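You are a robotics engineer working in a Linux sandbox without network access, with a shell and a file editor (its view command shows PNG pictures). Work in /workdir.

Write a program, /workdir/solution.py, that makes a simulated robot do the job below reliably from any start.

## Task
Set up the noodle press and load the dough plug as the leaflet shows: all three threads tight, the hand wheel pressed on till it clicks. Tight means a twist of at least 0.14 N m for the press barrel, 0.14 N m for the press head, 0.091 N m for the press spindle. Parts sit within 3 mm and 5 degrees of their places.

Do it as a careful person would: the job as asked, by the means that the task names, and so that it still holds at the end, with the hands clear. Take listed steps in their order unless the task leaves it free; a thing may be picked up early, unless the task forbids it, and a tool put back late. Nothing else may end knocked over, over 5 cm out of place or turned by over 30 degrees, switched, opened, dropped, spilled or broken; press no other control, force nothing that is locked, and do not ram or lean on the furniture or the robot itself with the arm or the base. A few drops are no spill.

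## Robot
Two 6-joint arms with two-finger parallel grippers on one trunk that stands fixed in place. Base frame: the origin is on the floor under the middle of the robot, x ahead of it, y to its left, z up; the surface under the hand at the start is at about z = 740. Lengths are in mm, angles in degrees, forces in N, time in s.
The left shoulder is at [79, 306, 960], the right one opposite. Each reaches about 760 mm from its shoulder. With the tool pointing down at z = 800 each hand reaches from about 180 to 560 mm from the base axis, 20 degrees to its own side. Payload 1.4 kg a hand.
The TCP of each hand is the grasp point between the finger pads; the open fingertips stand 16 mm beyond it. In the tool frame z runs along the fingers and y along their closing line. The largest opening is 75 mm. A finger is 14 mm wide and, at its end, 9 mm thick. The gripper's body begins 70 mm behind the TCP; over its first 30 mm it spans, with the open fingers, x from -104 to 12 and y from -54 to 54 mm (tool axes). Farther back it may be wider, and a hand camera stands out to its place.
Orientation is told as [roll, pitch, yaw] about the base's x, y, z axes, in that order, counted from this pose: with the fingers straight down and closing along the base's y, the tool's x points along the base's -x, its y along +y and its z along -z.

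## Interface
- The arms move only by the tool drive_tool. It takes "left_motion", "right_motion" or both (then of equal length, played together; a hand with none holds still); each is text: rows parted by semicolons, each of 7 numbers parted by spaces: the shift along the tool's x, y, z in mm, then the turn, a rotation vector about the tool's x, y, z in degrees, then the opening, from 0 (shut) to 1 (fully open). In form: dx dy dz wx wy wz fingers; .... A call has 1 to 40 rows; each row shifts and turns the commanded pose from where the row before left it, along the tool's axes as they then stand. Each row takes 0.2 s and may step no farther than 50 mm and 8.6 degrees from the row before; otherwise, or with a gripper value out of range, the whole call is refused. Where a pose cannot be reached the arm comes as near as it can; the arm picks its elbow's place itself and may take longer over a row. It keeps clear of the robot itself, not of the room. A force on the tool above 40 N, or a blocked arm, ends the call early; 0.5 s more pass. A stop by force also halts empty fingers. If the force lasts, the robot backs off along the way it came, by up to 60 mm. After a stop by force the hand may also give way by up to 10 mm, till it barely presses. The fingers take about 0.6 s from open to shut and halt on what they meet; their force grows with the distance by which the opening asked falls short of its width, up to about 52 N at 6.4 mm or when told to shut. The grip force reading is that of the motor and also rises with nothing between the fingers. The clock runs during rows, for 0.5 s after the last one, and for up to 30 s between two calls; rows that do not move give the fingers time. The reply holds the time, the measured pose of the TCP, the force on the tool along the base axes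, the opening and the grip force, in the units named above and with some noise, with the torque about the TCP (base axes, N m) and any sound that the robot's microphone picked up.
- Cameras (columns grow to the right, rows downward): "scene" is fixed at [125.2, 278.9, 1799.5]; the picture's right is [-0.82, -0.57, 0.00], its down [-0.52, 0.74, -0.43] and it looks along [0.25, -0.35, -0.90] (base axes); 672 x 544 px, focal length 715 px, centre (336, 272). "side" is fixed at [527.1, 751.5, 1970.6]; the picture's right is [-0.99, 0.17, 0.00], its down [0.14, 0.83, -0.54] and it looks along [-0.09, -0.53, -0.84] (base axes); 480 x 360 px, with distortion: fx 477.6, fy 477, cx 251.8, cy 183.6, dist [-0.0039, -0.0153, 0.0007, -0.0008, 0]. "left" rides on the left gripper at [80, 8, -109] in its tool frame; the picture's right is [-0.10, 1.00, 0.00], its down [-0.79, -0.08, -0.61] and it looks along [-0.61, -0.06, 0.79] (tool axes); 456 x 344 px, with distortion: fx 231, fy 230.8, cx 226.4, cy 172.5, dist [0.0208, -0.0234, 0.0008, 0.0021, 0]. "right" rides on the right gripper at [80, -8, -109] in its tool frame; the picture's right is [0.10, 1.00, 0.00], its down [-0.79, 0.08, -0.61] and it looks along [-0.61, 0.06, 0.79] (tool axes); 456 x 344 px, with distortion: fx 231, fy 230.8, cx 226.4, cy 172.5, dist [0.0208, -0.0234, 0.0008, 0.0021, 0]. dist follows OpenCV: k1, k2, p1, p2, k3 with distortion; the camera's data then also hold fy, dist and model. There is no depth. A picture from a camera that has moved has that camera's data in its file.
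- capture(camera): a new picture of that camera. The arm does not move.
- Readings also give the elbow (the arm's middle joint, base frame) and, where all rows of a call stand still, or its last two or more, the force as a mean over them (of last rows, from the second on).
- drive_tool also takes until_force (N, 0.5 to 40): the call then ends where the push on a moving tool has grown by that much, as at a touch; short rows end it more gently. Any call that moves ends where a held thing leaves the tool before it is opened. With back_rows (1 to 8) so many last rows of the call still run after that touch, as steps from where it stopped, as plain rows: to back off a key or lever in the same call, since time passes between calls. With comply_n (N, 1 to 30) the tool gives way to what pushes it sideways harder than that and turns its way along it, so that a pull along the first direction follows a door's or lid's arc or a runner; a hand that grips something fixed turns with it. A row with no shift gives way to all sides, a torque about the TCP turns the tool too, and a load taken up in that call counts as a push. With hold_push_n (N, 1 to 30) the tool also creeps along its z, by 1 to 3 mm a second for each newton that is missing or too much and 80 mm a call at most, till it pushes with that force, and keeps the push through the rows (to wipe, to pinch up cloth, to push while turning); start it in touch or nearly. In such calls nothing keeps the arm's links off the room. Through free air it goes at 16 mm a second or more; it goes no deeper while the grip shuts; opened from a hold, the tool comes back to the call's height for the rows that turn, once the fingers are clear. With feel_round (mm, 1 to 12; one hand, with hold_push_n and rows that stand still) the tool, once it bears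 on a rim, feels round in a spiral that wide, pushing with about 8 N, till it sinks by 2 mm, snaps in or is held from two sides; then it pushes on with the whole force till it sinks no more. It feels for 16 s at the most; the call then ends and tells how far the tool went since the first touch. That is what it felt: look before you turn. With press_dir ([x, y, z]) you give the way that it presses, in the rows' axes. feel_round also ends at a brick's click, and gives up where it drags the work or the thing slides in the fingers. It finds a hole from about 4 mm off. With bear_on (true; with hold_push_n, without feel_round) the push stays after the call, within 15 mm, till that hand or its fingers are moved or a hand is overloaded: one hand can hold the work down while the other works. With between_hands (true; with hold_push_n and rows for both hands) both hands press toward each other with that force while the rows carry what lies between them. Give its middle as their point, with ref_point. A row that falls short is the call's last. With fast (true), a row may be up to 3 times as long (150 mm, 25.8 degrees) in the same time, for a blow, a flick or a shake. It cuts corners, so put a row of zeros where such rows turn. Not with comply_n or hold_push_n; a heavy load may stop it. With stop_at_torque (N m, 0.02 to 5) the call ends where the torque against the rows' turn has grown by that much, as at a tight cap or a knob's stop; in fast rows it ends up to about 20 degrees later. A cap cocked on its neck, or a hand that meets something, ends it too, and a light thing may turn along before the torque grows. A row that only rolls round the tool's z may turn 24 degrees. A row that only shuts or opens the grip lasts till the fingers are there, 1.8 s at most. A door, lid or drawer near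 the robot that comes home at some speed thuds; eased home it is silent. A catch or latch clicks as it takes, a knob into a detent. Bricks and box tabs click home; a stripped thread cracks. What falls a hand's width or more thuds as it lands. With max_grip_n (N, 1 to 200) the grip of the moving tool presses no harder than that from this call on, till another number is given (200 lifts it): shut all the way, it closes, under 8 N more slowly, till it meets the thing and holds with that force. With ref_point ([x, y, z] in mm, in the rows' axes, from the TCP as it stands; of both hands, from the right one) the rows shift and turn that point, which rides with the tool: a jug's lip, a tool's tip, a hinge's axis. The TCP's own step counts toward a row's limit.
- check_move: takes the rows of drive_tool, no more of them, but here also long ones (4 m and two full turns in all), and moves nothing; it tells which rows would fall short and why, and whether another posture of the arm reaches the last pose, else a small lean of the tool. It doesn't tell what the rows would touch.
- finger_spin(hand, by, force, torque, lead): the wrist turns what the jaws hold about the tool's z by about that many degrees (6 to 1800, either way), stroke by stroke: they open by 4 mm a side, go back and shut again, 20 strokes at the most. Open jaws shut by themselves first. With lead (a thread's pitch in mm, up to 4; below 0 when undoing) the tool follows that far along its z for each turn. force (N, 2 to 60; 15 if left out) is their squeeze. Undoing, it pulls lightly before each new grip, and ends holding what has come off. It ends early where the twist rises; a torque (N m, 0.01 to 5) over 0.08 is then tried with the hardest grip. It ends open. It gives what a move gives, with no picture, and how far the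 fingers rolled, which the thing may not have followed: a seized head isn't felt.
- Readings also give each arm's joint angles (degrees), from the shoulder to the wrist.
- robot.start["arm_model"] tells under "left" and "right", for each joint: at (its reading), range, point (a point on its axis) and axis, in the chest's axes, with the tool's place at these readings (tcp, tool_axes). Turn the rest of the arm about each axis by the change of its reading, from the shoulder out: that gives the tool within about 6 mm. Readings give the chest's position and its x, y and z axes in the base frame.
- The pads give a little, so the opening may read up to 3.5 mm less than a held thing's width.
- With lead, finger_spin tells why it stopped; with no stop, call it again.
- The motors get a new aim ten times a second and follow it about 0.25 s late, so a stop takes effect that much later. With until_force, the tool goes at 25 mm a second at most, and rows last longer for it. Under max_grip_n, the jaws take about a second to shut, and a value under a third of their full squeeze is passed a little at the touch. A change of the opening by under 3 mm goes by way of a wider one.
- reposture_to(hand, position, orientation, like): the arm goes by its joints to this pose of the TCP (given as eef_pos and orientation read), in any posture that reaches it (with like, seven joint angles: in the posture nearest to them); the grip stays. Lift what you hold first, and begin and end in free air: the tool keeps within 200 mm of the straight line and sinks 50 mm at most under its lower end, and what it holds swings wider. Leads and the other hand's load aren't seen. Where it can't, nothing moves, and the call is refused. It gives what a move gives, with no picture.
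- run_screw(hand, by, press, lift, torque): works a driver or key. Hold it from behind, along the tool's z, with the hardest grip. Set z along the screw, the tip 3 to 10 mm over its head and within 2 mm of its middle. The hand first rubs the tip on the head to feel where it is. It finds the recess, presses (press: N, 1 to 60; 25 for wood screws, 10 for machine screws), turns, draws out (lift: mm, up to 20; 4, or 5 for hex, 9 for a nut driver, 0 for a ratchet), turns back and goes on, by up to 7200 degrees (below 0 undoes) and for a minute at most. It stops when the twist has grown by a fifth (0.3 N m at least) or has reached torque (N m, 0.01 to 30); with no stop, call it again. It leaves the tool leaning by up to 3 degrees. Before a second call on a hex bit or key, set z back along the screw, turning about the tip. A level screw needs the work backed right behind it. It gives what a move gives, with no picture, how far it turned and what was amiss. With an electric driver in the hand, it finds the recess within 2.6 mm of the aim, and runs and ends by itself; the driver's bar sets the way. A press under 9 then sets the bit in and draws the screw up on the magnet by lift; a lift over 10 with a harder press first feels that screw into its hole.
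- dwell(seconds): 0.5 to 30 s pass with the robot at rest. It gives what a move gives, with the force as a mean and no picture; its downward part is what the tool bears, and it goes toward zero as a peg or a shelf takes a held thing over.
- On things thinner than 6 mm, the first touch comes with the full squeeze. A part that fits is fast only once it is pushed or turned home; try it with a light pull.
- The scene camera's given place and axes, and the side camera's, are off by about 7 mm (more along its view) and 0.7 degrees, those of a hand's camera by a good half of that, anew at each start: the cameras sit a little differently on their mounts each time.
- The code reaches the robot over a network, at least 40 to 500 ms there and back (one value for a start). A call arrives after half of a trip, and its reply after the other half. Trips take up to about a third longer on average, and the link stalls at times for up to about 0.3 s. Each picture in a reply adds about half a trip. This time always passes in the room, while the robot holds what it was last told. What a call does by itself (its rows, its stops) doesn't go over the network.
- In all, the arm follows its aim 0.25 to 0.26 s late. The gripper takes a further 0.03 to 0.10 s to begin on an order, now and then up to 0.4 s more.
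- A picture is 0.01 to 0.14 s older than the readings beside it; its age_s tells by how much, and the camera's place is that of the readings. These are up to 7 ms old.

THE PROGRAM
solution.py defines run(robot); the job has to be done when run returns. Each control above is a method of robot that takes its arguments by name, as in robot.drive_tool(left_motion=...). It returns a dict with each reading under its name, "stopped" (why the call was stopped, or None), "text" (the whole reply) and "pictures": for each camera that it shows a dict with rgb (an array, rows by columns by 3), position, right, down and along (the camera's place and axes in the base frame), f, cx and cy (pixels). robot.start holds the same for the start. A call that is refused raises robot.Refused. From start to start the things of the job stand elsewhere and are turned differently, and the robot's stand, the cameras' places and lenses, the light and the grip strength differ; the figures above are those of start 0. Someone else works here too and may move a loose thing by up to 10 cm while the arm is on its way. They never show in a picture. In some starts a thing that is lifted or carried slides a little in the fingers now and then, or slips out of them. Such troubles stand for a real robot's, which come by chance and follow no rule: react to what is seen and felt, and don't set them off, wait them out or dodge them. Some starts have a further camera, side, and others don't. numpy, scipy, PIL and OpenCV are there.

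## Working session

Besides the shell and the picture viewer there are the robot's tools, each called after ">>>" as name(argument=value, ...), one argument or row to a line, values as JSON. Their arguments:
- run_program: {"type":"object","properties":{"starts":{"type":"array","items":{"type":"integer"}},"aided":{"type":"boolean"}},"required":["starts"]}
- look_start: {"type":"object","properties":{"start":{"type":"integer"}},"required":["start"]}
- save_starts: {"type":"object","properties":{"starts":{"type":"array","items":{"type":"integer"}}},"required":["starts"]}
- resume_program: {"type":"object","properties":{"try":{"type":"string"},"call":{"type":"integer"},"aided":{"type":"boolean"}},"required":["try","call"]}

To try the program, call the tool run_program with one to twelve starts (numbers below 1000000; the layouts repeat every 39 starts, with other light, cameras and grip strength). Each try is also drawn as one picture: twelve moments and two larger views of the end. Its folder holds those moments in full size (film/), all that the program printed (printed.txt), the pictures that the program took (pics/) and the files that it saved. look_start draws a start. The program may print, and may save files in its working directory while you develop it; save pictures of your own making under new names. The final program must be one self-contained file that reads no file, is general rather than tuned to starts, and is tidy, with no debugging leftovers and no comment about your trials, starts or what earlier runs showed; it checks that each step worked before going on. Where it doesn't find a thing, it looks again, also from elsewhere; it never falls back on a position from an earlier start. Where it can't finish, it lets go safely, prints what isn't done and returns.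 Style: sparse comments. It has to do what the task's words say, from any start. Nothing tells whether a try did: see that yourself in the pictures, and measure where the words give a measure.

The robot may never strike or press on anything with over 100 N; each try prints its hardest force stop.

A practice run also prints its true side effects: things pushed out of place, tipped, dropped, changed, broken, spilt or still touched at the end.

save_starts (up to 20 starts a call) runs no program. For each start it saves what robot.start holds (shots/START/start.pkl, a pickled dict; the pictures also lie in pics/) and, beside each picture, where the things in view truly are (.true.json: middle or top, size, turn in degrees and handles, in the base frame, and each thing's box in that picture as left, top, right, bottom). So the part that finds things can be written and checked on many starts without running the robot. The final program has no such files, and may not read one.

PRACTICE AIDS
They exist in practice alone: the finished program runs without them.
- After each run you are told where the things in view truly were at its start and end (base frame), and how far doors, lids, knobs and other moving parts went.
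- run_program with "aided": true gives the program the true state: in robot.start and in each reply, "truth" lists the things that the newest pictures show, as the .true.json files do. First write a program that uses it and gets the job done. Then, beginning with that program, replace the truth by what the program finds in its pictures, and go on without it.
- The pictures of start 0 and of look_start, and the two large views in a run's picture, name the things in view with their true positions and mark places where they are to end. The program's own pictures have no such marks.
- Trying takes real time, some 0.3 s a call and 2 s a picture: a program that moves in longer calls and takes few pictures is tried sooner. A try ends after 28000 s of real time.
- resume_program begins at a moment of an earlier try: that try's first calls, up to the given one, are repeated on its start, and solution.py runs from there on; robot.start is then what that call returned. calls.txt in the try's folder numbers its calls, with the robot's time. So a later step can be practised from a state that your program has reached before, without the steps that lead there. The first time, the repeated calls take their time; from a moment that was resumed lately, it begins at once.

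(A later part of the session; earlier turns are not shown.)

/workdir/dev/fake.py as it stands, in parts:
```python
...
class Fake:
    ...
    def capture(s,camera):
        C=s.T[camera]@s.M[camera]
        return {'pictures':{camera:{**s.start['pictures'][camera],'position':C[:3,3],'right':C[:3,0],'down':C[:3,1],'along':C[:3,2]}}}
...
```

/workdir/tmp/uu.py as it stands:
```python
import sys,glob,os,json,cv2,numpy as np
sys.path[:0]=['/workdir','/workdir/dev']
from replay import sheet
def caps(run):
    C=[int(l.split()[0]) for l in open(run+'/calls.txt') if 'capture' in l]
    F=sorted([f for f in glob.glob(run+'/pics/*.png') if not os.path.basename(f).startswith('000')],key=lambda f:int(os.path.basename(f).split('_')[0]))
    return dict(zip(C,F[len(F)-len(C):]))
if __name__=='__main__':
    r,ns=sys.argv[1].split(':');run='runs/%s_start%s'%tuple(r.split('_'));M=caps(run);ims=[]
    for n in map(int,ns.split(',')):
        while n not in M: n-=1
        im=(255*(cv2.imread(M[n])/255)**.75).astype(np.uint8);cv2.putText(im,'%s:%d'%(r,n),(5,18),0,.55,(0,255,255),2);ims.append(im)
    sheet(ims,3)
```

```bash
cd /workdir && cat src/h_job.py
```

```text
# Handling

GRIPPED = certainty(1.2, 0.4, 1.2, 0.5, 1.5, 0.7)
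SLIPPED = certainty(4, 0.5, 5, 0.7, 9, 1)
PINCHED = certainty(4, 1.5, 4, 8, 8, 8)
SEATED = certainty(2.5, 2.5, 2.5, 3, 3, 4)


def grips(arm, step):
    return arm.opening == 0 and step.fits(arm.width())


class Thread:
    """Turns a gripped part in its thread, stroke by stroke."""

    def __init__(self, arm, step, berth, yaw, span):
        self.arm, self.step, self.berth, self.yaw, self.span = arm, step, berth, yaw, span
        self.thing, self.length = arm.load, 360 * (step.depth - step.seat) / step.pitch

    def tool(self, yaw, screwed_in):
        sunk = self.step.pitch * np.clip(screwed_in, 0, self.length) / 360
        return shift(z=-sunk) @ self.berth.place @ rz(yaw) @ inv(self.arm.hold)

    def turn(self, goal, pace, force=0.0, **options):
        """Turns to a yaw. Gives True if the twist ended the turn."""
        arm, push = self.arm, self.arm.push(force)
        rows = [arm.reach(self.tool(yaw, self.thing.screwed_in + self.yaw - yaw)) + push
                for yaw in np.linspace(self.yaw, goal, int(abs(self.yaw - goal) / pace) + 2)[1:]]
        stopped = arm.play(rows, **options)
        if stopped:
            middle = (self.yaw + goal) / 2
            goal = middle + heading(inv(self.berth.place @ rz(middle)) @ arm.tool() @ arm.hold)
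        self.thing.screwed_in, self.yaw = self.thing.screwed_in + self.yaw - goal, goal
        if stopped and "torque" not in stopped:
            raise Trouble(f"the {arm.name} arm {stopped}")
        return bool(stopped)

    def grip_anew(self, goal):
        arm = self.arm
        arm.open(self.step.width + 10)
        arm.follow(arm.paced([arm.reach(self.tool(yaw, self.thing.screwed_in))
                              for yaw in np.linspace(self.yaw, goal, 25)], 40))
        arm.trim(1.2)
        arm.shut(self.step.force)
        if not grips(arm, self.step):
            raise Trouble(f"the {self.step.kind} was missed while it was turned")
        arm.load, self.yaw = self.thing, goal

    def wring(self, idle):
        """Turns on in small steps. Gives True once the twist has risen enough."""
        for _ in range(8):
            self.turn(self.yaw - 2, 2)
            if self.arm.read("torque")[2] > idle + self.step.torque:
                self.turn(self.yaw + 5, 2)
                return True
            if self.yaw < self.span[1] - 4:
                break
        return False

    def tighten(self):
        """Gives True if the part got tight at the end of its thread."""
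        (first, last), idle = self.span, []
        while self.thing.screwed_in < self.length + 540:
            if not self.turn(last, 7, 2.5 if self.thing.screwed_in < 200 else 0, stop_at_torque=0.2):
                idle.append(self.arm.read("torque")[2])
            elif self.wring(np.median(idle or [0.08])):
                return self.thing.screwed_in > self.length - 150
            if self.yaw < last + 15:
                self.grip_anew(first)
        return False

    def undo(self):
        first, last = self.span
        self.thing.screwed_in = min(self.thing.screwed_in, self.length)
        while self.thing.screwed_in > -90:
            if self.yaw > first - 15:
                self.grip_anew(last)
            self.turn(first, 7)
        self.thing.screwed_in = 0.0


class Job:
    def __init__(self, robot):
        self.link, self.scene = Link(robot), Scene()
        self.arms = [Arm(self.link, "right"), Arm(self.link, "left")]
        self.eyes = Eyes(self.scene, self.arms)
        self.parts = {(step, index): None for step in STEPS for index in range(3 if step.kind == "leg" else 1)}

    def to_do(self):
        return [task for task, thing in self.parts.items() if not (thing and thing.fitted)]

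    def guide(self, step):
        return self.scene.all(step.guide)[0]

    def berth(self, step, socket):
        offset = shift(*(SOCKETS[socket] if step.kind == "leg" else (0, 0)), step.depth - SEATS[step.guide])
        return Berth(offset, self.guide(step), step.entry - step.depth, 120 * (step.kind == "cradle"), step.pitch > 0)

    def seat(self, step, socket):
        return shift(z=step.seat - step.depth) @ self.berth(step, socket).place

    def nearest_arm(self, thing):
        return min(self.arms, key=lambda arm: apart(arm.base, thing.place))

    def find(self, arm, thing):
        """Looks for a thing that is not seen where it was."""
        if (thing.fallen or not self.eyes.look_for(arm, thing)) and not self.eyes.search(thing):
            raise Trouble(f"the {thing.kind} was not found")

    def take_hold(self, step, thing, berth):
        """Grips a thing with a grasp that suits the berth. Gives the arm that holds it."""
        unmoved = 0
        for _ in range(6):
            plan = plan_transfer(self.scene, self.arms, step, thing, berth)
            if plan.arm is None:
                break
            arm, before = plan.arm, thing.place
            thing.failed_grasps.append(tool_on(thing, plan.grasp))  # till it has worked
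            if not self.close_in(arm, step, thing, plan.grasp, unmoved > 1):
                unmoved = unmoved + 1 if apart(thing.place, before) < 4 else 0
                continue
            tool = tool_on(thing, plan.grasp)
            arm.glide(tool, 10)
            if norm((arm.tool() - tool)[:3, 3]) < 16:
                arm.trim(step.leeway)
            if norm((arm.tool() - tool)[:3, 3]) < 7:
                arm.shut(step.force)
            if grips(arm, step):
                hold = inv(arm.tool()) @ thing.squared()
                arm.hold = arm.first_hold = shift(y=-apply(hold, step.middle(inv(hold)))[1]) @ hold
                arm.load, arm.manner = thing, step
                return arm
            arm.open(step.opening)
            arm.back_off(step.clearance)
        if thing.setbacks > 3 and not thing.doubted:  # something else may have been taken for it
            thing.doubted = True
            self.eyes.search(thing, elsewhere=True)
        raise Trouble(f"the {thing.kind} could not be {'gripped' if plan.arm else 'reached'}")

    def close_in(self, arm, step, thing, grasp, is_confirmed):
        """Brings the open hand up to a thing. Gives False if the grasp has to be planned anew."""
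        away = step.clearance * (1.4 if thing.fallen else 1)
        self.eyes.take(arm)
        for distance, tolerance in ((away + HOVER, 12), (away - 6, 3)):
            before, tool = thing.place, tool_on(thing, grasp) @ shift(z=-distance)
            if distance > away:
                self.scene.travel(arm, arm.reach(tool), step.opening)
            else:
                arm.glide(tool)
                arm.settle(1.2)
            view = arm.look()
            if not self.eyes.follow(view, thing) and not is_confirmed:
                self.find(arm, thing)
                return False
            if apart(thing.place, before) > tolerance or abs(lean(thing.place) - lean(before)) > 10:
                thing.failed_grasps.pop()
                return False
            if distance > away:
                self.eyes.watch(view, thing.place)
        return self.scene.gauge(arm, step.opening, thing)(arm.reach(tool_on(thing, grasp))) > 1.5

    def pick(self, step, thing, berth):
        arm = self.take_hold(step, thing, berth)
        thing.guesses, thing.failed_grasps, thing.carrier, thing.seated = [thing.place], [], None, False
        above = arm.solve(shift(z=LIFT) @ arm.tool(arm.aim))
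        if thing.is_raised or above is not None and self.scene.gauge(arm, arm.width(), thing)(above) > 2:
            arm.rise(LIFT, 8)
        else:
            arm.back_off(LIFT)
        self.inspect_load(arm.look(), step)
        return arm

    def inspect_load(self, view, step):
        """Measures how the thing lies in the fingers. Gives False if the picture does not tell."""
        arm, thing = view.arm, view.arm.load
        if not grips(arm, step):
            raise Trouble(f"the {thing.kind} slipped out")

        def worth(option):
            """A shadow's edge can feign a tilt, so a tilt has to beat a good fit clearly."""
            tilt = lean(inv(arm.first_hold) @ arm.mount @ option.pose)
            return option.merit() - np.clip(fit.merit() - 0.62, 0, min((tilt / 40) ** 2, 0.11))

        tool, joint = arm.tool(view.joints), inv(PAD) @ arm.first_hold
        firm, loose = (hinged(PINCHED if thing.kind == "dish" else prior, joint) for prior in (GRIPPED, SLIPPED))
        fit = slid = self.eyes.fit(view, thing, tool @ arm.first_hold, firm, tool @ arm.hold)
        spread, random = np.linalg.inv(loose) + np.diag([0, 0, 0, 0, 0, 8]) ** 2, np.random.default_rng(0)
        for scale, widest in ((1.2, 7), (1, 4), (0.5, 4), (0.25, 3)):
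            centre = view.pose @ slid.pose
            for slide in scale * random.multivariate_normal(np.zeros(6), spread, 20):
                slid = max(slid, self.eyes.fit(view, thing, tool @ arm.hold, np.linalg.inv(spread),
                                               centre @ twist(slide), widest), key=worth)
        if fit.merit() < GOOD_FIT:  # it may have swung round between the pads
            for angle, x, z in itertools.product(range(-84, 85, 12), (-5, 5), (-5, 5)):
                swung = tool @ PAD @ shift(x, 0, z) @ ry(angle) @ joint
                slid = max(slid, self.eyes.fit(view, thing, swung, np.linalg.inv(spread), widest=7), key=worth)
        if worth(slid) > worth(fit) + (0.01 if thing.setbacks else 0.022) and slid.merit() > FAIR_FIT + 0.05:
            fit, arm.first_hold = slid, arm.mount @ slid.pose
        if fit.merit() > FAIR_FIT:
            arm.hold = arm.mount @ fit.pose
            thing.place = view.pose @ fit.pose
        return fit.merit() > FAIR_FIT + 0.04

    def way_in(self, arm, step, berth):
        return approach(arm, self.scene.gauge(arm, step.opening, arm.load), step, berth, arm.hold, 0)

    def line_up(self, arm, step, berth):
        """Brings the load to just over its berth. Gives its yaw there and the range for screwing."""
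        guide, looked_around = berth.guide, False
        for _ in range(4):
            planned = berth.place
            cost, yaw, span = self.way_in(arm, step, berth)
            if np.isinf(cost):
                raise Trouble(f"the {step.kind} cannot be brought to its place")
            tool = shift(z=berth.entry + HOVER) @ planned @ rz(yaw) @ inv(arm.hold)
            gap = self.scene.gauge(arm, arm.opening, arm.load)
            higher = [arm.solve(shift(z=up) @ tool, 2) for up in np.linspace(OVERHEAD, 5, 6)]
            self.scene.travel(arm, next((q for q in higher if q is not None and gap(q) > 5), arm.reach(tool)))
            for close in (False, True, True, True):
                if close:
                    arm.settle(1.0)
                view = arm.look()
                if not self.inspect_load(view, step) and close and guide and not arm.load.setbacks:
                    raise Trouble(f"the {step.kind} has shifted in the fingers")
                if guide and not self.eyes.follow(view, guide) and not looked_around:
                    if not self.eyes.look_for(arm, guide):
                        raise Trouble(f"the {guide.kind} is not where it was")
                    looked_around = True
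                    break
                if apart(berth.place, planned) > 10:
                    break
                over = shift(z=berth.entry + HOVER) @ berth.place @ rz(yaw)
                error = norm(untwist(inv(over) @ arm.load.place) * [1, 1, 0.4, 1, 1, 1])
                if close and error < (2.5 if guide else 6):
                    return yaw, span
                if arm.solve(over @ inv(arm.hold)) is None:
                    break
                arm.glide(over @ inv(arm.hold), 8)
        raise Trouble(f"the {step.kind} could not be lined up")

    def sink(self, arm, tool, entry, slack):
        """Lowers the tool to a pose in short steps, and feels round more widely wherever it gets stuck.

        A load that is caught on the rim is not forced, but lifted and tried a little to the side.
        """
        rim = max(entry - 3, slack)
        for offset in ((0, 0), (0, 0), *circle(1.6, 3)) if entry > slack else ((0, 0),):
            arm.glide(shift(*offset, entry + 3) @ tool, 5)
            arm.trim(0.6)
            above, stuck = entry + 3, 0
            while stuck < (3 if above > rim else 6):
                goal = max(above - (2 if stuck else 7), 0)
                arm.feel_round(shift(*offset, goal) @ tool, 1 + 0.7 * stuck, (1.5 + stuck) * (stuck > 0 or goal == 0))
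                before, above = above, arm.tool()[2, 3] - tool[2, 3]
                if above < 1.3 and goal == 0 or above < slack and stuck > 1:
                    return True
                stuck = stuck + 1 if before - above < 2.5 else 0
            if above < rim:
                break
        return False

    def snap(self, arm, tool, entry):
        """Presses the wheel on till it clicks."""
        self.link.heard = ""
        if not self.sink(arm, shift(z=4) @ tool, entry - 4, 2.5):
            return False
        for force in (6, 10, 14, 18):
            if "snap" not in self.link.heard:
                arm.feel_round(shift(z=max(arm.tool()[2, 3] - tool[2, 3] - 2, 0)) @ tool, 1.0, force)
        return "snap" in self.link.heard

    def screw(self, arm, step, berth, yaw, span):
        """Gives True if the part got tight, else takes it out of the thread again."""
        thread = Thread(arm, step, berth, yaw, span)
        arm.feel_round(thread.tool(yaw, arm.load.screwed_in), 2, 3)
        if thread.tighten():
            return True
        thread.undo()
        return False

    def let_go(self, arm, step, berth):
        arm.load.carrier, arm.load.seated = berth.guide, bool(berth.guide)
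        arm.load.place = berth.place @ rz(heading(inv(berth.place) @ arm.tool() @ arm.hold))
        arm.bias = arm.bias / 2
        arm.follow([arm.joints()] * 2)
        arm.open(step.opening)
        arm.back_off(step.clearance)

    def put(self, arm, step, berth):
        for _ in range(3):
            yaw, span = self.line_up(arm, step, berth)
            tool = berth.place @ rz(yaw) @ inv(arm.hold)
            if step.kind == "wheel" and berth.guide:
                inside = self.snap(arm, tool, berth.entry)
            else:
                inside = self.sink(arm, tool, berth.entry, step.slack if berth.guide else 5) or not berth.guide
            if inside and (not span or self.screw(arm, step, berth, yaw, span)):
                self.let_go(arm, step, berth)
                return
            arm.load.setbacks += 1
            arm.rise((shift(z=berth.entry + HOVER) @ tool - arm.tool(arm.aim))[2, 3], 5)
        raise Trouble(f"the {step.kind} did not go in")

    def screw_on(self, step, thing, berth):
        """Goes on with a part that was left in its thread."""
        thing.place, thing.carrier = shift(z=-step.pitch * thing.screwed_in / 360) @ berth.place, self.guide(step)
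        arm = self.take_hold(step, thing, berth)
        _, yaw, span = self.way_in(arm, step, berth)
        if not span:
            raise Trouble(f"there is no room to turn the {step.kind}")
        yaw += heading(inv(berth.place @ rz(yaw)) @ arm.tool() @ arm.hold)
        if not self.screw(arm, step, berth, yaw, span):
            arm.rise(LIFT, 5)
            raise Trouble(f"the {step.kind} did not get tight")
        self.let_go(arm, step, berth)
        return arm

    def relay(self, step, thing, berth):
        """Moves a thing to a handier place on the table, if that is needed. Gives True if it did."""
        cost = plan_transfer(self.scene, self.arms, step, thing, berth).cost
        if cost < (25 if step.kind == "leg" else 0 if thing.fallen and step.pitch else 12):
            return False
        for manner in manners(self.scene, self.arms, step, thing) if np.isinf(cost) else (step,):
            halt = plan_relay(self.scene, self.arms, step, manner, thing, berth, self.eyes.bare_spots)
            if halt:
                self.put(self.pick(manner, thing, halt), manner, halt)
                return True
        return False

    def transfer(self, step, thing, socket):
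        """Takes a part to its berth, by way of the table if one grasp will not do. Gives the arm that did it."""
        berth = self.berth(step, socket)
        if thing.fitted:
            return self.nearest_arm(thing)
        if thing.screwed_in > 0:
            return self.screw_on(step, thing, berth)
        for _ in range(4):
            if not self.relay(step, thing, berth) or not thing.fallen:
                break
        arm = self.pick(step, thing, berth)
        self.put(arm, step, berth)
        return arm

    def check(self, arm, step, thing, socket):
        """Looks whether a part sits right, and from elsewhere if that is in doubt."""
        guide, yaw, amiss = self.guide(step), heading(inv(self.seat(step, socket)) @ thing.place), []
        thing.place = self.seat(step, socket) @ rz(yaw)
        for view in itertools.chain([arm.look()], self.eyes.views_of(arm, thing.place, 3)):
            if amiss:
                self.eyes.follow(view, guide)
            thing.place = self.seat(step, socket) @ rz(yaw)
            fit = self.eyes.fit(view, thing, thing.place, SEATED)
            error = inv(thing.place) @ view.pose @ fit.pose
            if (fit.merit() > FAIR_FIT and norm(error[:2, 3]) < 4.5 and abs(error[2, 3]) < 3.5
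                    and lean(error) < np.clip(110 / thing.shape.radius, 2, 5)):
                return
            amiss.append((fit, view.pose @ fit.pose))
        seen = [place for fit, place in amiss if fit.merit() > GOOD_FIT]
        if len(seen) > 1 and not step.is_fastened and step.kind != "plug":
            thing.place, thing.carrier = seen[-1], None
            raise Trouble(f"the {step.kind} does not sit right")
        missing = not seen and any(fit.count > 25 and fit.quality < FAIR_FIT for fit, _ in amiss)
        if missing and self.eyes.search(thing) and not thing.carrier:
            raise Trouble(f"the {step.kind} has come off")

    def set_down(self, arm, manner):
        """Puts the load on a free spot, upright if the grip allows."""
        for tilt, limit in itertools.product(manner.rests(), (10, 30)):
            for halt in halts(self.scene, [arm], arm.load, self.eyes.bare_spots, tilt):
                if self.way_in(arm, manner, halt)[0] < limit:
                    return self.put(arm, manner, halt)
        raise Trouble(f"there is no place to put the {manner.kind} down")

    def find_dropped(self, arm, step, thing, socket):
        """Looks under the hand first. A part that fell over the press may have landed in it."""
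        seat, thing.place = self.seat(step, socket), shift(*(arm.tool() @ arm.hold)[:2, 3], TABLE)
        if apart(thing.place, seat) < 40:
            thing.guesses += [seat, shift(z=step.depth - step.seat) @ seat, shift(z=step.entry - step.seat) @ seat]
        self.link.call("dwell", seconds=2)
        if not self.eyes.search(thing):
            raise Trouble(f"the {step.kind} has fallen and was not found")
        if norm((thing.place - seat)[:3, 3]) < 4 and lean(thing.place) < 5 and not step.is_fastened:
            thing.carrier, thing.seated = self.guide(step), True

    def recover(self, step, thing, socket):
        """Frees the hands after a mishap, and looks for what has fallen and at the press."""
        for arm in self.arms:
            if arm.load and grips(arm, arm.manner) and thing.screwed_in <= 0:
                arm.rise(12, 5)
                self.set_down(arm, arm.manner)
            elif arm.opening < FULL_OPENING:
                dropped = arm.load and thing.screwed_in <= 0
                arm.open(step.opening)
                if self.scene.gauge(arm, arm.opening, thing if dropped else None)(arm.aim) < 12:
                    arm.back_off(step.clearance)
                if dropped:
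                    self.find_dropped(arm, step, thing, socket)
        self.find(self.nearest_arm(self.guide(step)), self.guide(step))

    def fit_part(self, step, thing, socket):
        """Tries till the part sits, or till another one has to go first."""
        last = None
        while thing.setbacks < 12:
            try:
                if last:
                    self.recover(step, thing, socket)
                if self.guide(step).fitted and not (thing.fallen and self.spares(thing.kind)):
                    self.check(self.transfer(step, thing, socket), step, thing, socket)
                return
            except Trouble as trouble:
                print(f"Trying again, as {trouble}.")
                thing.setbacks += 3 if str(trouble) == last else 1
                last = str(trouble)
        raise Trouble(f"the {step.kind} could not be fitted")

    def spares(self, kind):
        """The upright parts of a kind that have not been taken yet."""
        return [thing for thing in self.scene.all(kind) if thing not in self.parts.values() and not thing.fallen]

    def next_part(self, task):
        """A leg that has fallen waits till the others are out of its way."""
        kind, thing = task[0].kind, self.parts[task]
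        if thing and not (thing.fallen and self.spares(kind)):
            return thing
        things = self.spares(kind) or [thing for thing in self.scene.all(kind) if thing not in self.parts.values()]
        if not things:
            things = [self.scene.add(kind, self.scene.all("foot")[0].place)]
            if not self.eyes.search(things[0], elsewhere=True):
                raise Trouble(f"the {kind} was not found")
        return min(things, key=lambda thing: thing.place[1, 3])

    def assemble(self):
        self.eyes.prepare()
        foot = self.scene.all("foot")[0].place
        sockets = sorted(range(3), key=lambda i: -apart(foot @ shift(*SOCKETS[i]), self.arms[1].base))
        while self.to_do():
            step, index = task = self.to_do()[0]
            self.parts[task] = self.next_part(task)
            self.fit_part(step, self.parts[task], sockets[index])

    def withdraw(self):
        """Lowers whatever is still held till it stands on something, lets go and takes the hands away."""
        for arm in self.arms:
            try:
                if arm.load:
                    arm.lower(arm.load.place[2, 3] - TABLE + 10)
                    arm.open(arm.manner.opening)
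                    arm.back_off(50)
                self.scene.park(arm)
            except Trouble as trouble:
                print(f"The {arm.name} hand is not parked, as {trouble}.")


def run(robot):
    job = Job(robot)
    try:
        job.assemble()
    except Trouble as trouble:
        print(f"Stopped, as {trouble}. Not fitted: {', '.join(step.kind for step, _ in job.to_do())}.")
    job.withdraw()
```

```bash
cd /workdir && for s in 220 213; do echo == $s; awk '{printf "%s:%s:%s ", $1, $2, substr($4,1,3)} END{print ""}' runs/048_start$s/calls.txt | tr ' ' '\n' | awk -F: -v s=$s '(s==220 && $2>1100 && $2<1500) || (s==213 && $2>0 && 0)' | tr '\n' ' '; done; ls runs/048_start220/film; grep -n dwell runs/048_start213/calls.txt runs/048_start220/calls.txt
```

```text
== 220
537:1100.7:dri 538:1103.5:dri 539:1106.3:dri 540:1109.1:dri 541:1112.5:dri 542:1117.9:dri 543:1119.2:dri 544:1125.6:dri 545:1127.2:dri 546:1128.8:dri 547:1130.2:dri 548:1131.1:dri 549:1139.1:dri 550:1140.3:dri 551:1146.7:dri 552:1148.1:dri 553:1149.1:dri 554:1155.9:dri 555:1156.9:dri 556:1163.3:dri 557:1164.9:dri 558:1166.5:dri 559:1168.0:dri 560:1169.0:dri 561:1175.8:dri 562:1177.1:dri 563:1183.5:dri 564:1184.9:dri 565:1185.9:dri 566:1187.3:dri 567:1188.4:dri 568:1189.4:dri 569:1190.4:dri 570:1191.4:dri 571:1192.6:dri 572:1193.5:dri 573:1194.5:dri 574:1196.7:dri 575:1196.8:cap 576:1208.8:dri 577:1213.8:dri 578:1213.8:cap 579:1215.5:dri 580:1218.1:dri 581:1219.7:dri 582:1221.3:dri 583:1223.0:dri 584:1223.0:cap 585:1224.9:dri 586:1225.7:dri 587:1227.7:dri 588:1229.7:dri 589:1229.7:cap 590:1231.4:dri 591:1234.0:dri 592:1235.6:dri 593:1237.2:dri 594:1237.2:cap 595:1239.1:dri 596:1240.7:dri 597:1242.3:dri 598:1243.9:dri 599:1245.5:dri 600:1247.9:dri 601:1248.8:dri 602:1251.2:dri 603:1251.3:cap 604:1258.9:dri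 605:1259.0:cap 606:1262.4:dri 607:1265.0:dri 608:1266.6:dri 609:1268.3:dri 610:1268.3:cap 611:1271.9:dri 612:1273.5:dri 613:1275.0:dri 614:1277.8:dri 615:1278.9:dri 616:1279.9:dri 617:1281.9:dri 618:1286.9:dri 619:1292.3:dri 620:1292.3:cap 621:1294.0:dri 622:1296.6:dri 623:1298.2:dri 624:1299.8:dri 625:1299.9:cap 626:1301.9:dri 627:1303.5:dri 628:1304.5:dri 629:1306.9:dri 630:1306.9:cap 631:1313.2:dri 632:1316.8:dri 633:1316.9:cap 634:1322.8:dri 635:1325.4:dri 636:1325.5:cap 637:1329.4:dri 638:1331.0:dri 639:1332.5:dri 640:1334.1:dri 641:1335.7:dri 642:1338.5:dri 643:1341.9:dri 644:1346.1:dri 645:1347.1:dri 646:1351.9:dri 647:1353.5:dri 648:1355.1:dri 649:1356.7:dri 650:1358.4:dri 651:1359.4:dri 652:1360.4:dri 653:1362.6:dri 654:1363.9:dri 655:1367.5:dri 656:1367.6:cap 657:1370.0:dri 658:1370.1:cap 659:1372.2:dri 660:1372.3:cap 661:1374.9:dri 662:1375.0:cap 663:1378.7:dri 664:1378.8:cap 665:1384.4:dri 666:1384.5:cap 667:1388.1:dri 668:1388.2:cap 669:1390.8:dri 670:1390.8:cap 671:1394.4:dri 672:1394.4:cap 673:1400.0:dri 674:1400.1:cap 675:1403.3:dri 676:1408.0:dri 677:1408.1:cap 678:1430.0:dri 679:1432.3:dri 680:1432.4:cap 681:1443.9:dri 682:1443.9:cap 683:1448.6:dri 684:1448.7:cap 685:1455.0:dri 686:1455.1:cap 687:1461.6:dri 688:1466.5:dri 689:1466.6:cap 690:1485.2:dri 691:1487.5:dri 692:1487.7:cap 693:1496.7:dri 694:1496.8:cap == 213
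00_0s.png
01_48s.png
02_102s.png
03_244s.png
04_390s.png
05_598s.png
06_866s.png
07_1068s.png
08_1317s.png
09_1726s.png
10_2142s.png
11_2567s.png
runs/048_start213/calls.txt:448:448 965.4 s dwell
runs/048_start220/calls.txt:505:505 1014.2 s dwell
```

```bash
cd /workdir && cat src/d_arm.py
```

```text
# Arms

JOINT_LOW = np.array([-146, -86, 32, -86, 4, -116])
JOINT_HIGH = np.array([171, 116, 158, 86, 176, 116])
JOINT_STOPS = np.array([[-147.5, -87.5, 15, -87.5, 2.5, -117.5], [172.5, 117.5, 174.5, 87.5, 177.5, 117.5]])
HOME = np.array([0, 30, 95, 55, 90, 0])  # about here the position is read right, whatever the joints' offsets
BIAS_LIMIT = np.array([2.0, 2.5, 2.5, 5, 5, 5])
DITHER = np.array([0.35, 0.7, -0.9, 0.8, 0.7, 0.8])
ERROR_SPREAD = np.array([1, 1, 1, 2, 2, 4, 0.6, 0.6, 0.6, 3, 3, 3, 0.7, 0.7, 0.4, 0.6, 0.6, 0.6, 0.12, 0.12, 0.12])
SAGGING = np.array([[0, 1, 0, 0, 0, 0], [0, 1, 1, 0, 0, 0], [0, 0, 0, 1, 0, 0]])  # the joints that bear each link
STIFFNESS = np.array([80, 80, 80, 10, 10, 10])  # N m per radian
FULL_OPENING = 75.0


def forward(side, q):
    return (shift(60, 300 * side, 960) @ rz(-side * q[0]) @ shift(20) @ ry(q[1]) @ shift(z=264) @ ry(q[2])
            @ shift(-60, 0, 245) @ ry(q[3]) @ shift(z=74.25) @ rx(side * (90 - q[4])) @ rz(-side * q[5])
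            @ shift(44, 0, 166.05))


def inverse(side, tools):
    """The joint angles for one tool pose or many; NaN where a pose is out of reach."""
    x, y, z = np.moveaxis(tools[..., :3, :] @ [-44, 0, -166.05, 1] - [60, 300 * side, 960], -1, 0)
    swing = np.arctan2(y, x)
    ahead, across = ((tools[..., 0, axis] + 1j * tools[..., 1, axis]) * np.exp(-1j * swing) for axis in (2, 0))
    pitch, bend = np.arctan2(ahead.real, tools[..., 2, 2]) % (2 * np.pi), -np.arcsin(np.clip(ahead.imag, -1, 1))
    pitched = (tools[..., 2, 0] + 1j * across.real) * np.exp(-1j * pitch)
    roll = np.arctan2(np.cos(bend) * across.imag + np.sin(bend) * pitched.real, pitched.imag)
    wrist = z + 1j * (np.hypot(x, y) - 20) - 74.25 * np.exp(1j * pitch)
    upper, fore = 264, math.hypot(245, 60)
    cosine = (abs(wrist) ** 2 - upper ** 2 - fore ** 2) / (2 * upper * fore)
    elbow = np.arccos(np.where(abs(cosine) > 1, np.nan, cosine))
    q1, q2 = np.angle(wrist) - np.angle(upper + fore * np.exp(1j * elbow)), elbow + math.atan2(60, 245)
    return np.degrees(np.stack([-side * swing, q1, q2, pitch - q1 - q2, np.pi / 2 - side * bend, -side * roll], -1))


def is_within_limits(q, reserve=0):
    """A nearly straight elbow gives little more reach, so it needs more reserve."""
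    return ((q > JOINT_LOW + reserve * np.array([1, 1, 3, 1, 1, 1])) & (q < JOINT_HIGH - reserve)).all(-1)


@functools.cache
def hand_spheres(opening):
    """The gripper and its camera as spheres (x, y, z, radius) in the tool frame."""
    corners = np.array([[8, -66], [8, 16], [-7, 16], [-98, -55], [-40, -40]], float)
    outline = np.vstack([np.linspace(a, b, count, endpoint=False)
                         for a, b, count in zip(corners, np.roll(corners, -1, 0), (8, 2, 16, 2, 2))])
    spheres = [(x, side * (opening / 2 + y), z, 0) for x, z in outline for y in (0, 13 - z / 4.2) for side in (1, -1)]
    spheres += [(x, y, -84, 14) for x in np.linspace(-88, -2, 6) for y in np.linspace(-40, 40, 5)]
    spheres += [(-44, 0, -130, 38), (-44, 0, -175, 45), (80, 0, -109, 22), (45, 0, -112, 14)]
    return np.array(spheres, float)


def forearm_spheres(side, q):
    """The wrist's motor and the forearm as spheres in the tool frame."""
    wrist = shift(-44, 0, -166.05) @ rz(side * q[5]) @ rx(side * (q[4] - 90))
    forearm = wrist @ shift(z=-74.25) @ ry(-q[3])
    centres = [apply(wrist, [[-62, 0, 0], [-50, 0, -50]]), apply(forearm, [[0, 0, -z] for z in (0, 60, 120, 180)])]
    return np.c_[np.vstack(centres), np.full(6, 42)]


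class Link:
    """The robot and its latest readings."""

    def __init__(self, robot):
        self.robot, self.latest, self.heard = robot, robot.start, ""

    def call(self, name, **arguments):
        try:
            reply = getattr(self.robot, name)(**arguments)
        except self.robot.Refused as refusal:
            raise Trouble(f"the robot refused a move: {refusal}") from refusal
        if "left_eef_pos" in reply:
            self.latest = reply
        self.heard += reply.get("heard") or ""
        return reply


class Arm:
    """One arm with a model of how far its tool truly lies from where the motors read it."""

    def __init__(self, link, name):
        self.link, self.name, self.side = link, name, 1 if name == "left" else -1
        self.base, self.frame = shift(60, 300 * self.side), np.eye(4)
        self.command, self.bias, self.opening = self.reading(), np.zeros(6), self.width()
        picture = link.latest["pictures"].get(name) or link.call("capture", camera=name)["pictures"][name]
        self.given_mount = self.finger_mount = inv(self.reading()) @ camera_pose(picture)
        self.table_colour = np.ones(3)
        self.load = self.manner = self.hold = self.first_hold = None
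        self.set_errors(np.zeros(len(ERROR_SPREAD)))
        self.aim = self.joints()

    def read(self, key):
        return np.array(self.link.latest[f"{self.name}_{key}"], float)

    def width(self):
        return float(self.read("grip_width"))

    def reading(self):
        roll, pitch, yaw = self.read("orientation")
        return shift(*self.read("eef_pos")) @ rz(yaw) @ ry(pitch) @ rx(roll) @ ry(180)

    def joints(self):
        return inverse(self.side, self.reading())

    def set_errors(self, errors):
        """Joint offsets, sag, the offset of the arm's base and that of the camera."""
        self.errors = errors
        middle = shift(350, 50 * self.side, 800)
        drift = (forward(self.side, HOME + errors[:6]) - forward(self.side, HOME))[:3, 3]
        self.stand = self.frame @ middle @ twist(errors[9:15]) @ inv(middle) @ shift(*-drift)
        self.mount = self.finger_mount @ twist(errors[15:])

    def offsets(self, q):
        loads = np.sin(np.radians(np.cumsum(q[..., 1:4], -1) - [0, 14, 0])) - [0.6, 1, 0]
        return self.errors[:6] + (self.errors[6:9] + [0.3, 0.3, 0.4]) * loads @ SAGGING

    def tool(self, q=None):
        """The true pose of the tool at these joint readings, or now."""
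        q = self.joints() if q is None else q
        return self.stand @ forward(self.side, q + self.offsets(q))

    def camera(self, q):
        return self.tool(q) @ self.mount

    def solve_all(self, tools):
        """The joint readings at which the tool truly has these poses."""
        true = inverse(self.side, inv(self.stand) @ tools)
        return true - self.offsets(true - self.offsets(true))

    def solve(self, tool, reserve=0):
        q = self.solve_all(tool)
        return q if is_within_limits(q, reserve) else None

    def bearing(self, place):
        return angle_of(*(place - self.base)[:2, 3])

    def look(self):
        view = View(self, self.link.call("capture", camera=self.name)["pictures"][self.name])
        if self.load:
            self.load.place = self.tool(view.joints) @ self.hold
        return view

    def fit_mount(self, views):
        """Finds how the camera sits on the hand from the fingers' outline."""
        at, prior = inv(self.given_mount), certainty(3.5, 2.5, 4.5, 0.35, 0.35, 0.35)
        starts = [at @ shift(*offset) for offset in itertools.product((-7, 0, 7), (-5, 0, 5), (-9, 0, 9))]
        at = max((views[0].fit(views[0].fingers, at, prior, (), start, 5) for start in starts), key=Fit.merit).pose
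        for view in views:
            fit = view.fit(view.fingers, at, prior, widest=1.3)
            at, prior = fit.pose, prior + fit.information
        self.finger_mount = inv(at)
        self.set_errors(self.errors)
        for view in views:
            view.mask_fingers()

    def calibrate(self, sightings, place):
        """Fits the errors to sightings (view, fit) of the foot. Gives its place and the misfits."""
        def misfits(x):
            self.set_errors(x[:-3])
            there = place @ shift(*x[-3:-1]) @ rz(x[-1])
            gaps = [inv(view.pose @ fit.pose) @ there for view, fit in sightings]
            return np.array([untwist(gap @ rz(-120 * round(heading(gap) / 120))) for gap in gaps])

        weights = np.array([fit.weight(0.55, 0.55, 0.55, 0.14, 0.14, 0.14) for _, fit in sightings])
        x, prior = np.r_[self.errors, 0, 0, 0], certainty(*ERROR_SPREAD, 50, 50, 50)
        for tolerance in (1000, 200, 50, 12, 12, 12):
            errors = misfits(x)
            slopes = np.stack([(misfits(x + 0.01 * step) - errors) * 100 for step in np.eye(len(x))], 2)
            scores = np.einsum("ni,nij,nj->n", errors, weights, errors)
            weighted = np.einsum("nik,nij,n->nkj", slopes, weights, 1 / (1 + scores / tolerance))
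            x = x - np.linalg.solve(prior + (weighted @ slopes).sum(0),
                                    prior @ x + np.einsum("nkj,nj->k", weighted, errors))
        self.set_errors(x[:-3])
        return place @ shift(*x[-3:-1]) @ rz(x[-1]), scores

    def play(self, rows, opening=None, **options):
        """Sends the arm through rows of joint readings. Gives the reason if it was stopped."""
        self.opening = min(self.opening if opening is None else opening, FULL_OPENING)
        way = [(self.command, self.aim)]
        for q in rows:
            start, goal = way[-1][0], forward(self.side, np.clip(q + self.bias, *JOINT_STOPS))
            parts = int(max(norm(untwist(inv(start) @ goal).reshape(2, 3)) / [48, 8.3])) + 1
            way += [(blend(start, goal, (i + 1) / parts), q) for i in range(parts)]
        for first in range(1, len(way), 40):
            command, steps = self.command, []
            for goal, aim in way[first:first + 40]:
                steps.append(np.round(untwist(inv(command) @ goal), 3))
                command = command @ twist(steps[-1])
            text = ";".join(" ".join(f"{v:.3f}" for v in (*step, self.opening / FULL_OPENING)) for step in steps)
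            reply = self.link.call("drive_tool", **{f"{self.name}_motion": text}, **options)
            if reply["stopped"] or "out of reach" in reply["text"]:
                self.command, self.aim, self.bias = self.reading(), self.joints(), np.zeros(6)
                if not reply["stopped"]:
                    self.restate()
                return reply["stopped"] or "fell short"
            self.command, self.aim = command, aim
        return None

    def restate(self):
        """Rows only add up, and the robot may cut them short unsaid, so this tells it the commanded pose outright."""
        axes = self.command @ ry(180)
        angles = [angle_of(axes[2, 2], axes[2, 1]), angle_of(norm(axes[:2, 0]), -axes[2, 0]), heading(axes)]
        self.link.call("reposture_to", hand=self.name, position=self.command[:3, 3].tolist(), orientation=angles,
                       like=self.read("joint angles").tolist())

    def paced(self, path, pace):
        """Rows along a path of joint readings, about pace mm apart, easing in and out."""
        tools = [forward(self.side, q) for q in path]
        steps = np.array([untwist(inv(a) @ b) for a, b in zip(tools, tools[1:])])
        way = np.r_[0, np.cumsum(np.maximum(norm(steps[:, :3]) / pace, norm(steps[:, 3:]) / 7.5) + 1e-9)]
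        rows = np.arange(int(way[-1]) + 3)
        marks = np.cumsum(np.minimum(1, np.minimum(rows + 0.8, rows[::-1] + 0.3) / 2))
        return list(np.stack([np.interp(marks / marks[-1] * way[-1], way, joint) for joint in np.array(path).T], 1))

    def reach(self, tool):
        q = self.solve(tool, -2)
        if q is None:
            raise Trouble("a move is out of reach")
        return q

    def follow(self, rows, opening=None):
        stopped = self.play(rows, opening)
        if stopped:
            raise Trouble(f"the {self.name} arm {stopped}")

    def glide(self, goal, pace=15, rest=1):
        """Moves the tool along a straight line."""
        start = self.tool(self.aim)
        rows = self.paced([self.reach(blend(start, goal, share)) for share in np.linspace(0, 1, 9)], pace)
        self.follow(rows + rows[-1:] * rest)

    def rise(self, height, pace=15):
        """Goes straight up, as far as the arm reaches."""
        here = self.tool(self.aim)
        goals = (shift(z=up) @ here for up in np.linspace(height, 0, 9))
        self.glide(next((goal for goal in goals if self.solve(goal, -1) is not None), here), pace, 2)

    def back_off(self, distance):
        self.glide(self.tool(self.aim) @ shift(z=-distance), 12, 2)

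    def push(self, force):
        """How much farther the soft joints have to be sent for the tool to press down with this force."""
        height = self.tool(self.aim)[2, 3]
        levers = np.array([height - self.tool(self.aim + 0.01 * step)[2, 3] for step in np.eye(6)]) * 100
        return force * levers * np.degrees(1) ** 2 / 1000 / STIFFNESS

    def feel_round(self, tool, radius, force):
        """Circles with the tool while it sinks to a pose and presses down."""
        drop, push, rows = (tool - self.tool(self.aim))[2, 3], self.push(force), []
        for i, share in enumerate(np.linspace(0, 1, int(9 + 3 * radius))[1:]):
            x, y = np.interp(share, [0, 0.25, 0.7, 0.9], [0.3, radius, radius, 0]) * np.array(cos_sin(65 * i))
            rows.append(self.reach(shift(x, y, -drop * max(1 - 1.3 * share, 0)) @ tool) + push)
        self.follow(rows)
        self.aim = self.aim - push

    def lower(self, depth):
        """Goes straight down till something is touched."""
        rows = [self.solve(shift(z=-drop) @ self.tool(self.aim)) for drop in np.arange(0, depth, 4)]
        self.play(list(itertools.takewhile(lambda q: q is not None, rows)), until_force=8)

    def settle(self, tolerance):
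        """Shakes the joints free of their friction."""
        self.follow([self.aim + share * DITHER for share in (1, -1, 0.8, -0.65, 0.5, -0.35, 0.2, -0.1, 0, 0)])
        self.trim(tolerance)

    def trim(self, tolerance):
        """Corrects the command, within bounds, till the tool rests where it was sent."""
        for gain in (0.8, 0.6, 0.6, 0.5):
            if norm((self.tool() - self.tool(self.aim))[:3, 3] * [1, 1, 0.4]) < tolerance:
                break
            change = np.clip(self.bias + gain * (self.aim - self.joints()), -BIAS_LIMIT, BIAS_LIMIT) - self.bias
            self.bias = self.bias + change
            self.follow([self.aim - share * change for share in (0.75, 0.5, 0.25, 0, 0)])

    def open(self, opening):
        self.load = None
        self.play([self.aim], opening)

    def shut(self, force):
        self.play([self.aim], 0, max_grip_n=force)
        self.play([self.aim] * 2)
```

```bash
cd /workdir && python tmp/uu.py 048_220:603,610,620,625,630,633,636,656,658,660,662,664
```

```text
(no output)
```

View /workdir/tmp/m.png

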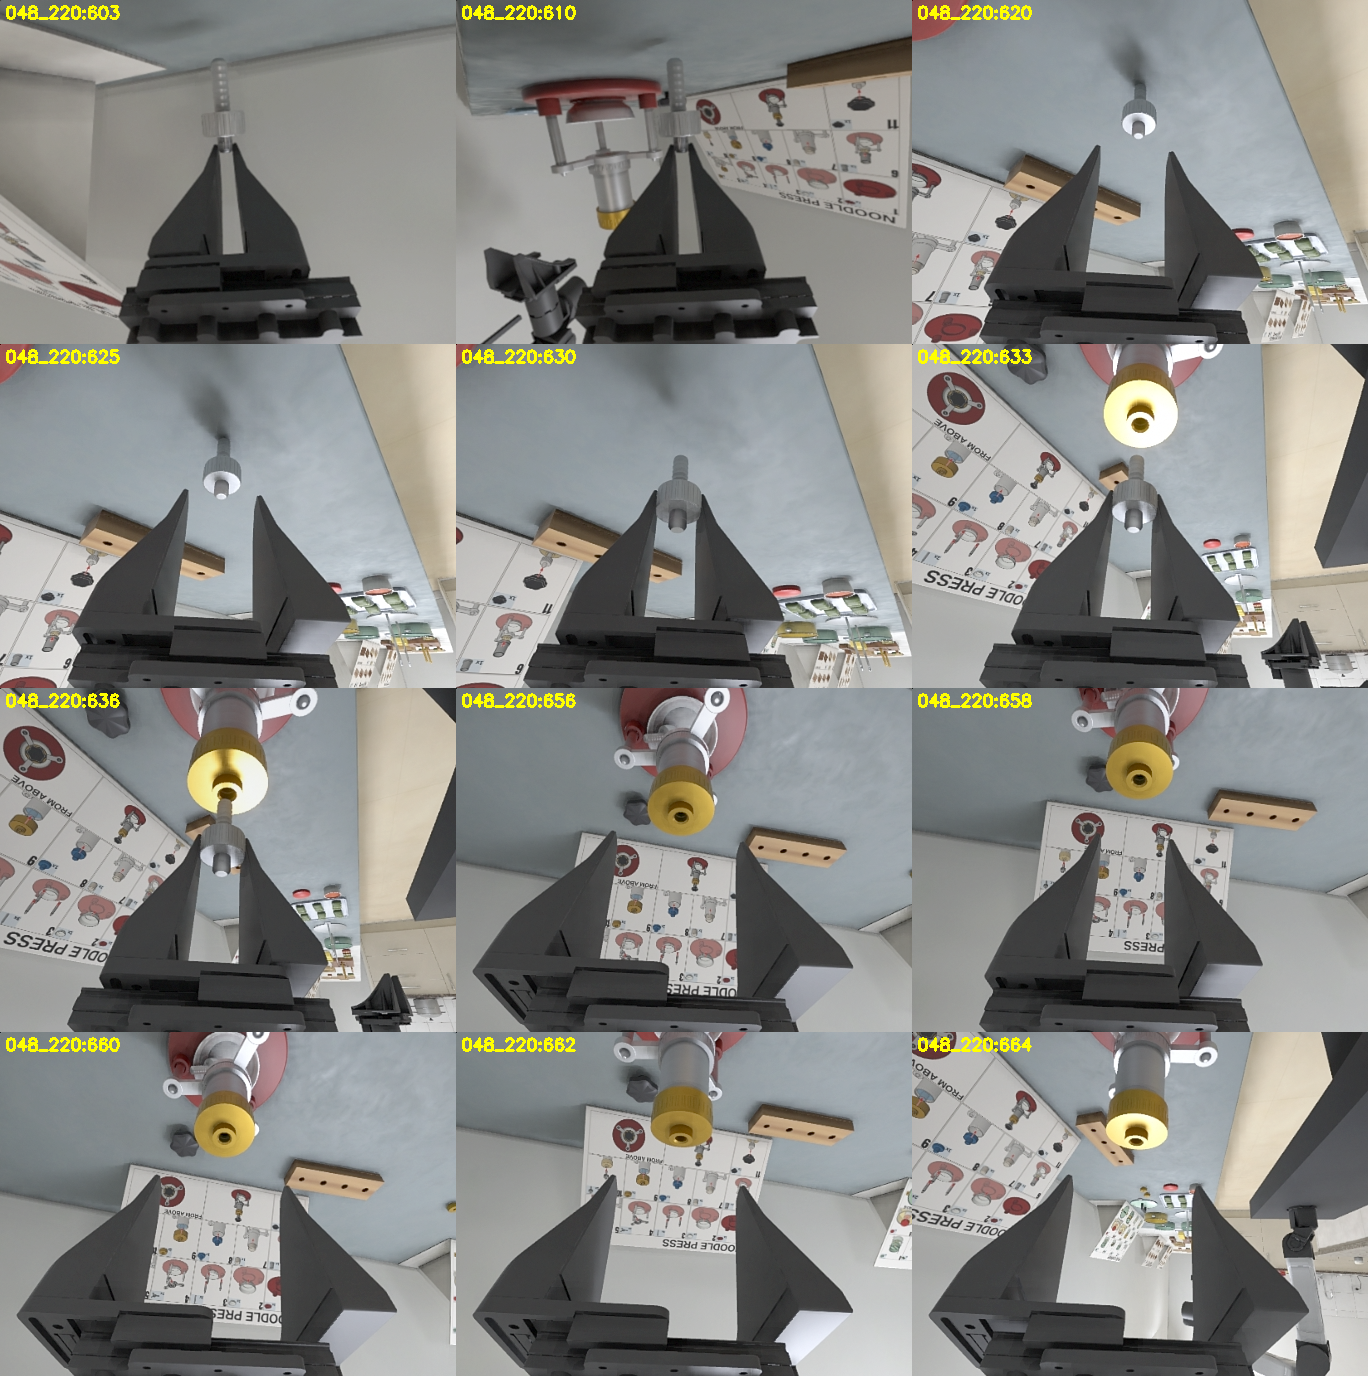

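```bash
cd /workdir && sed -n 1,140p src/g_plan.py
```

```text
# Planning

@dataclass(frozen=True)
class Step:
    """How one part goes on. The first three heights are those of its bottom over the table."""
    kind: str
    guide: str  # the part that it is lined up with
    entry: float  # where it first meets the press
    depth: float  # how far down the hand takes it, before any turning
    seat: float
    floor: float  # the fingertips stay this far over its bottom
    width: float
    force: float
    slack: float = 2.5  # how far short of the depth it may stop
    pitch: float = 0.0
    torque: float = 0.0
    play: float = 15.0
    leeway: float = 1.6  # how far off its aim the hand may be when it shuts

    @property
    def opening(self):
        return min(self.width + self.play, FULL_OPENING)

    @property
    def is_fastened(self):
        return self.pitch > 0 or self.kind == "wheel"

    @property
    def clearance(self):
        """How far the open hand has to back off to be well clear of the part."""
        return max(SHAPES[self.kind].height - self.floor + 14, 32)

    def rests(self):
        """The tilts at which the part can be put down from this grip, the most upright first."""
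        return [0] + [tilt for tilt in RESTS.get(self.kind, ()) if tilt < 100]

    def fits(self, width):
        """Whether the fingers, shut to this width, are on the part. The pads give a little."""
        return -min(4.7, 0.8 * self.width) < width - self.width < 2.5

    def grasps(self, thing):
        """Tool poses in the part's frame, by turn about its axis and by tilt."""
        tilts = FALLEN_TILTS if thing.fallen else TILTS
        return turns(60 if self.kind == "wheel" else 15)[:, None] @ tilted_grasps(self, tilts)

    def middle(self, tool):
        """The point of the part that comes to lie midway between the fingers of this tool pose."""
        return np.r_[40.5 * unit(tool[:2, 3]), 20] if self.kind == "dish" else np.array([0, 0, self.floor + 7])


@dataclass(frozen=True, eq=False)
class Pinch(Step):
    """A makeshift grip from above on a fallen part, at any angle to its axis."""
    tilt: float = 0.0
    tools: np.ndarray = None

    def rests(self):
        is_square = abs(self.tools[0, 2, 1]) < 0.1
        return [tilt for tilt in super().rests() if is_square and tilt < self.tilt - 20] + [self.tilt]

    def fits(self, width):
        return 4 < width < self.width + 4

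    def grasps(self, _thing):
        return self.tools[None]

    def middle(self, tool):
        return tool[:3, 3]


STEPS = (
    Step("dish", "foot", 18, 13, 14, 13, 5, 30, slack=2),
    Step("leg", "foot", 32, 14, 14, 50, 12, 30, slack=6),
    Step("cradle", "foot", 103, 89, 89, 9, 49.5, 40),
    Step("die", "cradle", 106, 99.5, 97, 8, 42, 25, slack=3.5),
    Step("barrel", "cradle", 115, 103, 97, 42, 49, 26, pitch=3, torque=0.3),
    Step("plug", "barrel", 174, 155, 115, 22, 38, 10, slack=8),
    Step("piston", "barrel", 174, 157, 155, 20.5, 18, 20, slack=5),
    Step("head", "barrel", 184, 172, 166, 5, 58, 22, pitch=3, torque=0.3),
    Step("spindle", "head", 200, 199, 187, 27, 26, 34, pitch=4, torque=0.2),
    Step("wheel", "spindle", 242, 231, 231, 11, 53, 25),
)
BY_THE_STUB = Step("spindle", "head", 200, 199, 187, 47.5, 9, 20, play=30, leeway=0.9)  # reaches a little farther
SEATS = {"foot": 0, **{step.kind: step.seat for step in STEPS}}
TILTS = (0, 10, 20, -10, 28, 35, 42, -20, 48, -30, 54, 60, 66)
FALLEN_TILTS = tuple(range(-138, 139, 6))
PAD = shift(z=9)  # the middle of the fingers' touch, in the tool frame
HOVER, OVERHEAD, LIFT = 10.0, 30.0, 38.0


@dataclass
class Berth:
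    """Where a part is to be put down: its pose when the hand has pushed it in, and the way in."""
    offset: np.ndarray
    guide: Thing = None
    entry: float = 0.0
    period: float = 0.0
    threaded: bool = False

    @property
    def place(self):
        return upright(self.guide.place) @ self.offset if self.guide else self.offset


@dataclass
class Plan:
    cost: float
    arm: Arm = None
    grasp: np.ndarray = None


@functools.cache
def turns(step):
    return np.array([rz(yaw) for yaw in range(0, 360, step)])


@functools.cache
def tilted_grasps(step, tilts):
    """The dish is too wide for the hand and is pinched by its wall."""
    if step.kind == "dish":
        return np.array([shift(0, 40.5 * side, 20) @ rx(-22 * side) @ hand(0, tilt) @ inv(PAD)
                         for tilt in tilts for side in (1, -1)])

    def meets_flange(grasp):
        points = apply(grasp, hand_spheres(step.width)[:, :3])
        return any(((norm(points[:, :2]) < r + 1) & (points[:, 2] > low - 1) & (points[:, 2] < high)).any()
                   for _, _, r, low, high in SHAPES[step.kind].posts if r > step.width / 2 + 2.5)

    return np.array([grasp for tilt in tilts for grasp in [shift(z=step.floor + 7 * np.abs(cos_sin(tilt)).sum())
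                                                           @ rz(30 * (step.kind == "wheel")) @ hand(0, tilt) @ inv(PAD)]
                     if not meets_flange(grasp)])


def tool_on(thing, grasp):
    """The tool poses for one grasp or many, raised where the fingertips would otherwise meet the ground."""
    tools, ground = thing.squared() @ grasp, thing.bottom if thing.is_raised else TABLE
    tools[..., 2, 3] += np.maximum(ground - (tools[..., 2, :] @ [[7, -7], [0, 0], [16, 16], [1, 1]]).min(-1), 0)
    return tools
```

```bash
cd /workdir && ls dev tmp | head -150; cat > solution.py <<'EOF'
def run(robot):
    s = robot.start
    for k in ("t", "right_eef_pos", "right_orientation", "right_contact_force", "right_torque", "right_grip_width", "right_joint angles"):
        print(k, s.get(k))
    print(s.get("text"))
    for cam in ("right", "scene"):
        r = robot.capture(camera=cam)
        for t in r.get("truth", []):
            if any(w in str(t.get("name")) for w in ("spindle", "head")):
                print(cam, t)
EOF
```

```text
dev:
__pycache__
arm.py
calib.py
data.py
drops.py
ed.py
ex.py
exp1.py
exp_body.py
fake.py
far.py
hand.py
hook.py
kin.py
lib.py
lim.py
probe.py
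replay.py
shapefit.py
shapes.py
trace.py
vis.py
wraps.py

tmp:
X.pkl
b2.py
body.py
bs.py
c2.py
c3.py
cal.pkl
cal.py
calls.py
ch.py
chk.py
cj.py
cj2.py
cj3.py
cs.py
cs1.pkl
cs2.pkl
d25.py
d25b.py
d25c.py
d41.py
d41b.py
d43.py
d43b.py
d64.py
d9.py
dishfit.py
drift.py
drift2.py
e.py
e1.py
e2.py
e3.py
e4.py
e5.py
e6.py
e7.py
err.py
err2.py
ex.py
ex2.py
fing.pkl
fing.py
fr.py
ft.py
ft2.py
g.py
idst.pkl
idst.py
il.py
k.py
keep.pkl
l22.py
l33.py
lay.py
lf.py
lf2.py
lf3.py
lie.py
log.pkl
m.png
m1.png
mc.py
mc0.py
mc1.py
mcp.py
mcq.py
mt.py
mt2.py
mv.py
mv0.txt
mv2.py
o1
o1.txt
o2
o2.txt
obs.py
p0.txt
p1.txt
p2.txt
pa.txt
pb.txt
ph.py
pl.py
plan.py
plat.py
plat2.py
press_old.py
prof
pth.py
reach.py
rk.py
rz.py
s0.png
s0l.png
show.py
sl.py
sl2.py
sl3.py
solution_042.py
sp37.py
src_028
src_038
src_039
src_040
src_042
stat.py
sw.py
t.py
t2.py
t3.py
t4.py
tr.sh
u2.py
u3.py
uu.py
v.py
vv.py
w.py
w1.py
wd.py
wd1.pkl
wd2.pkl
wf.py
```

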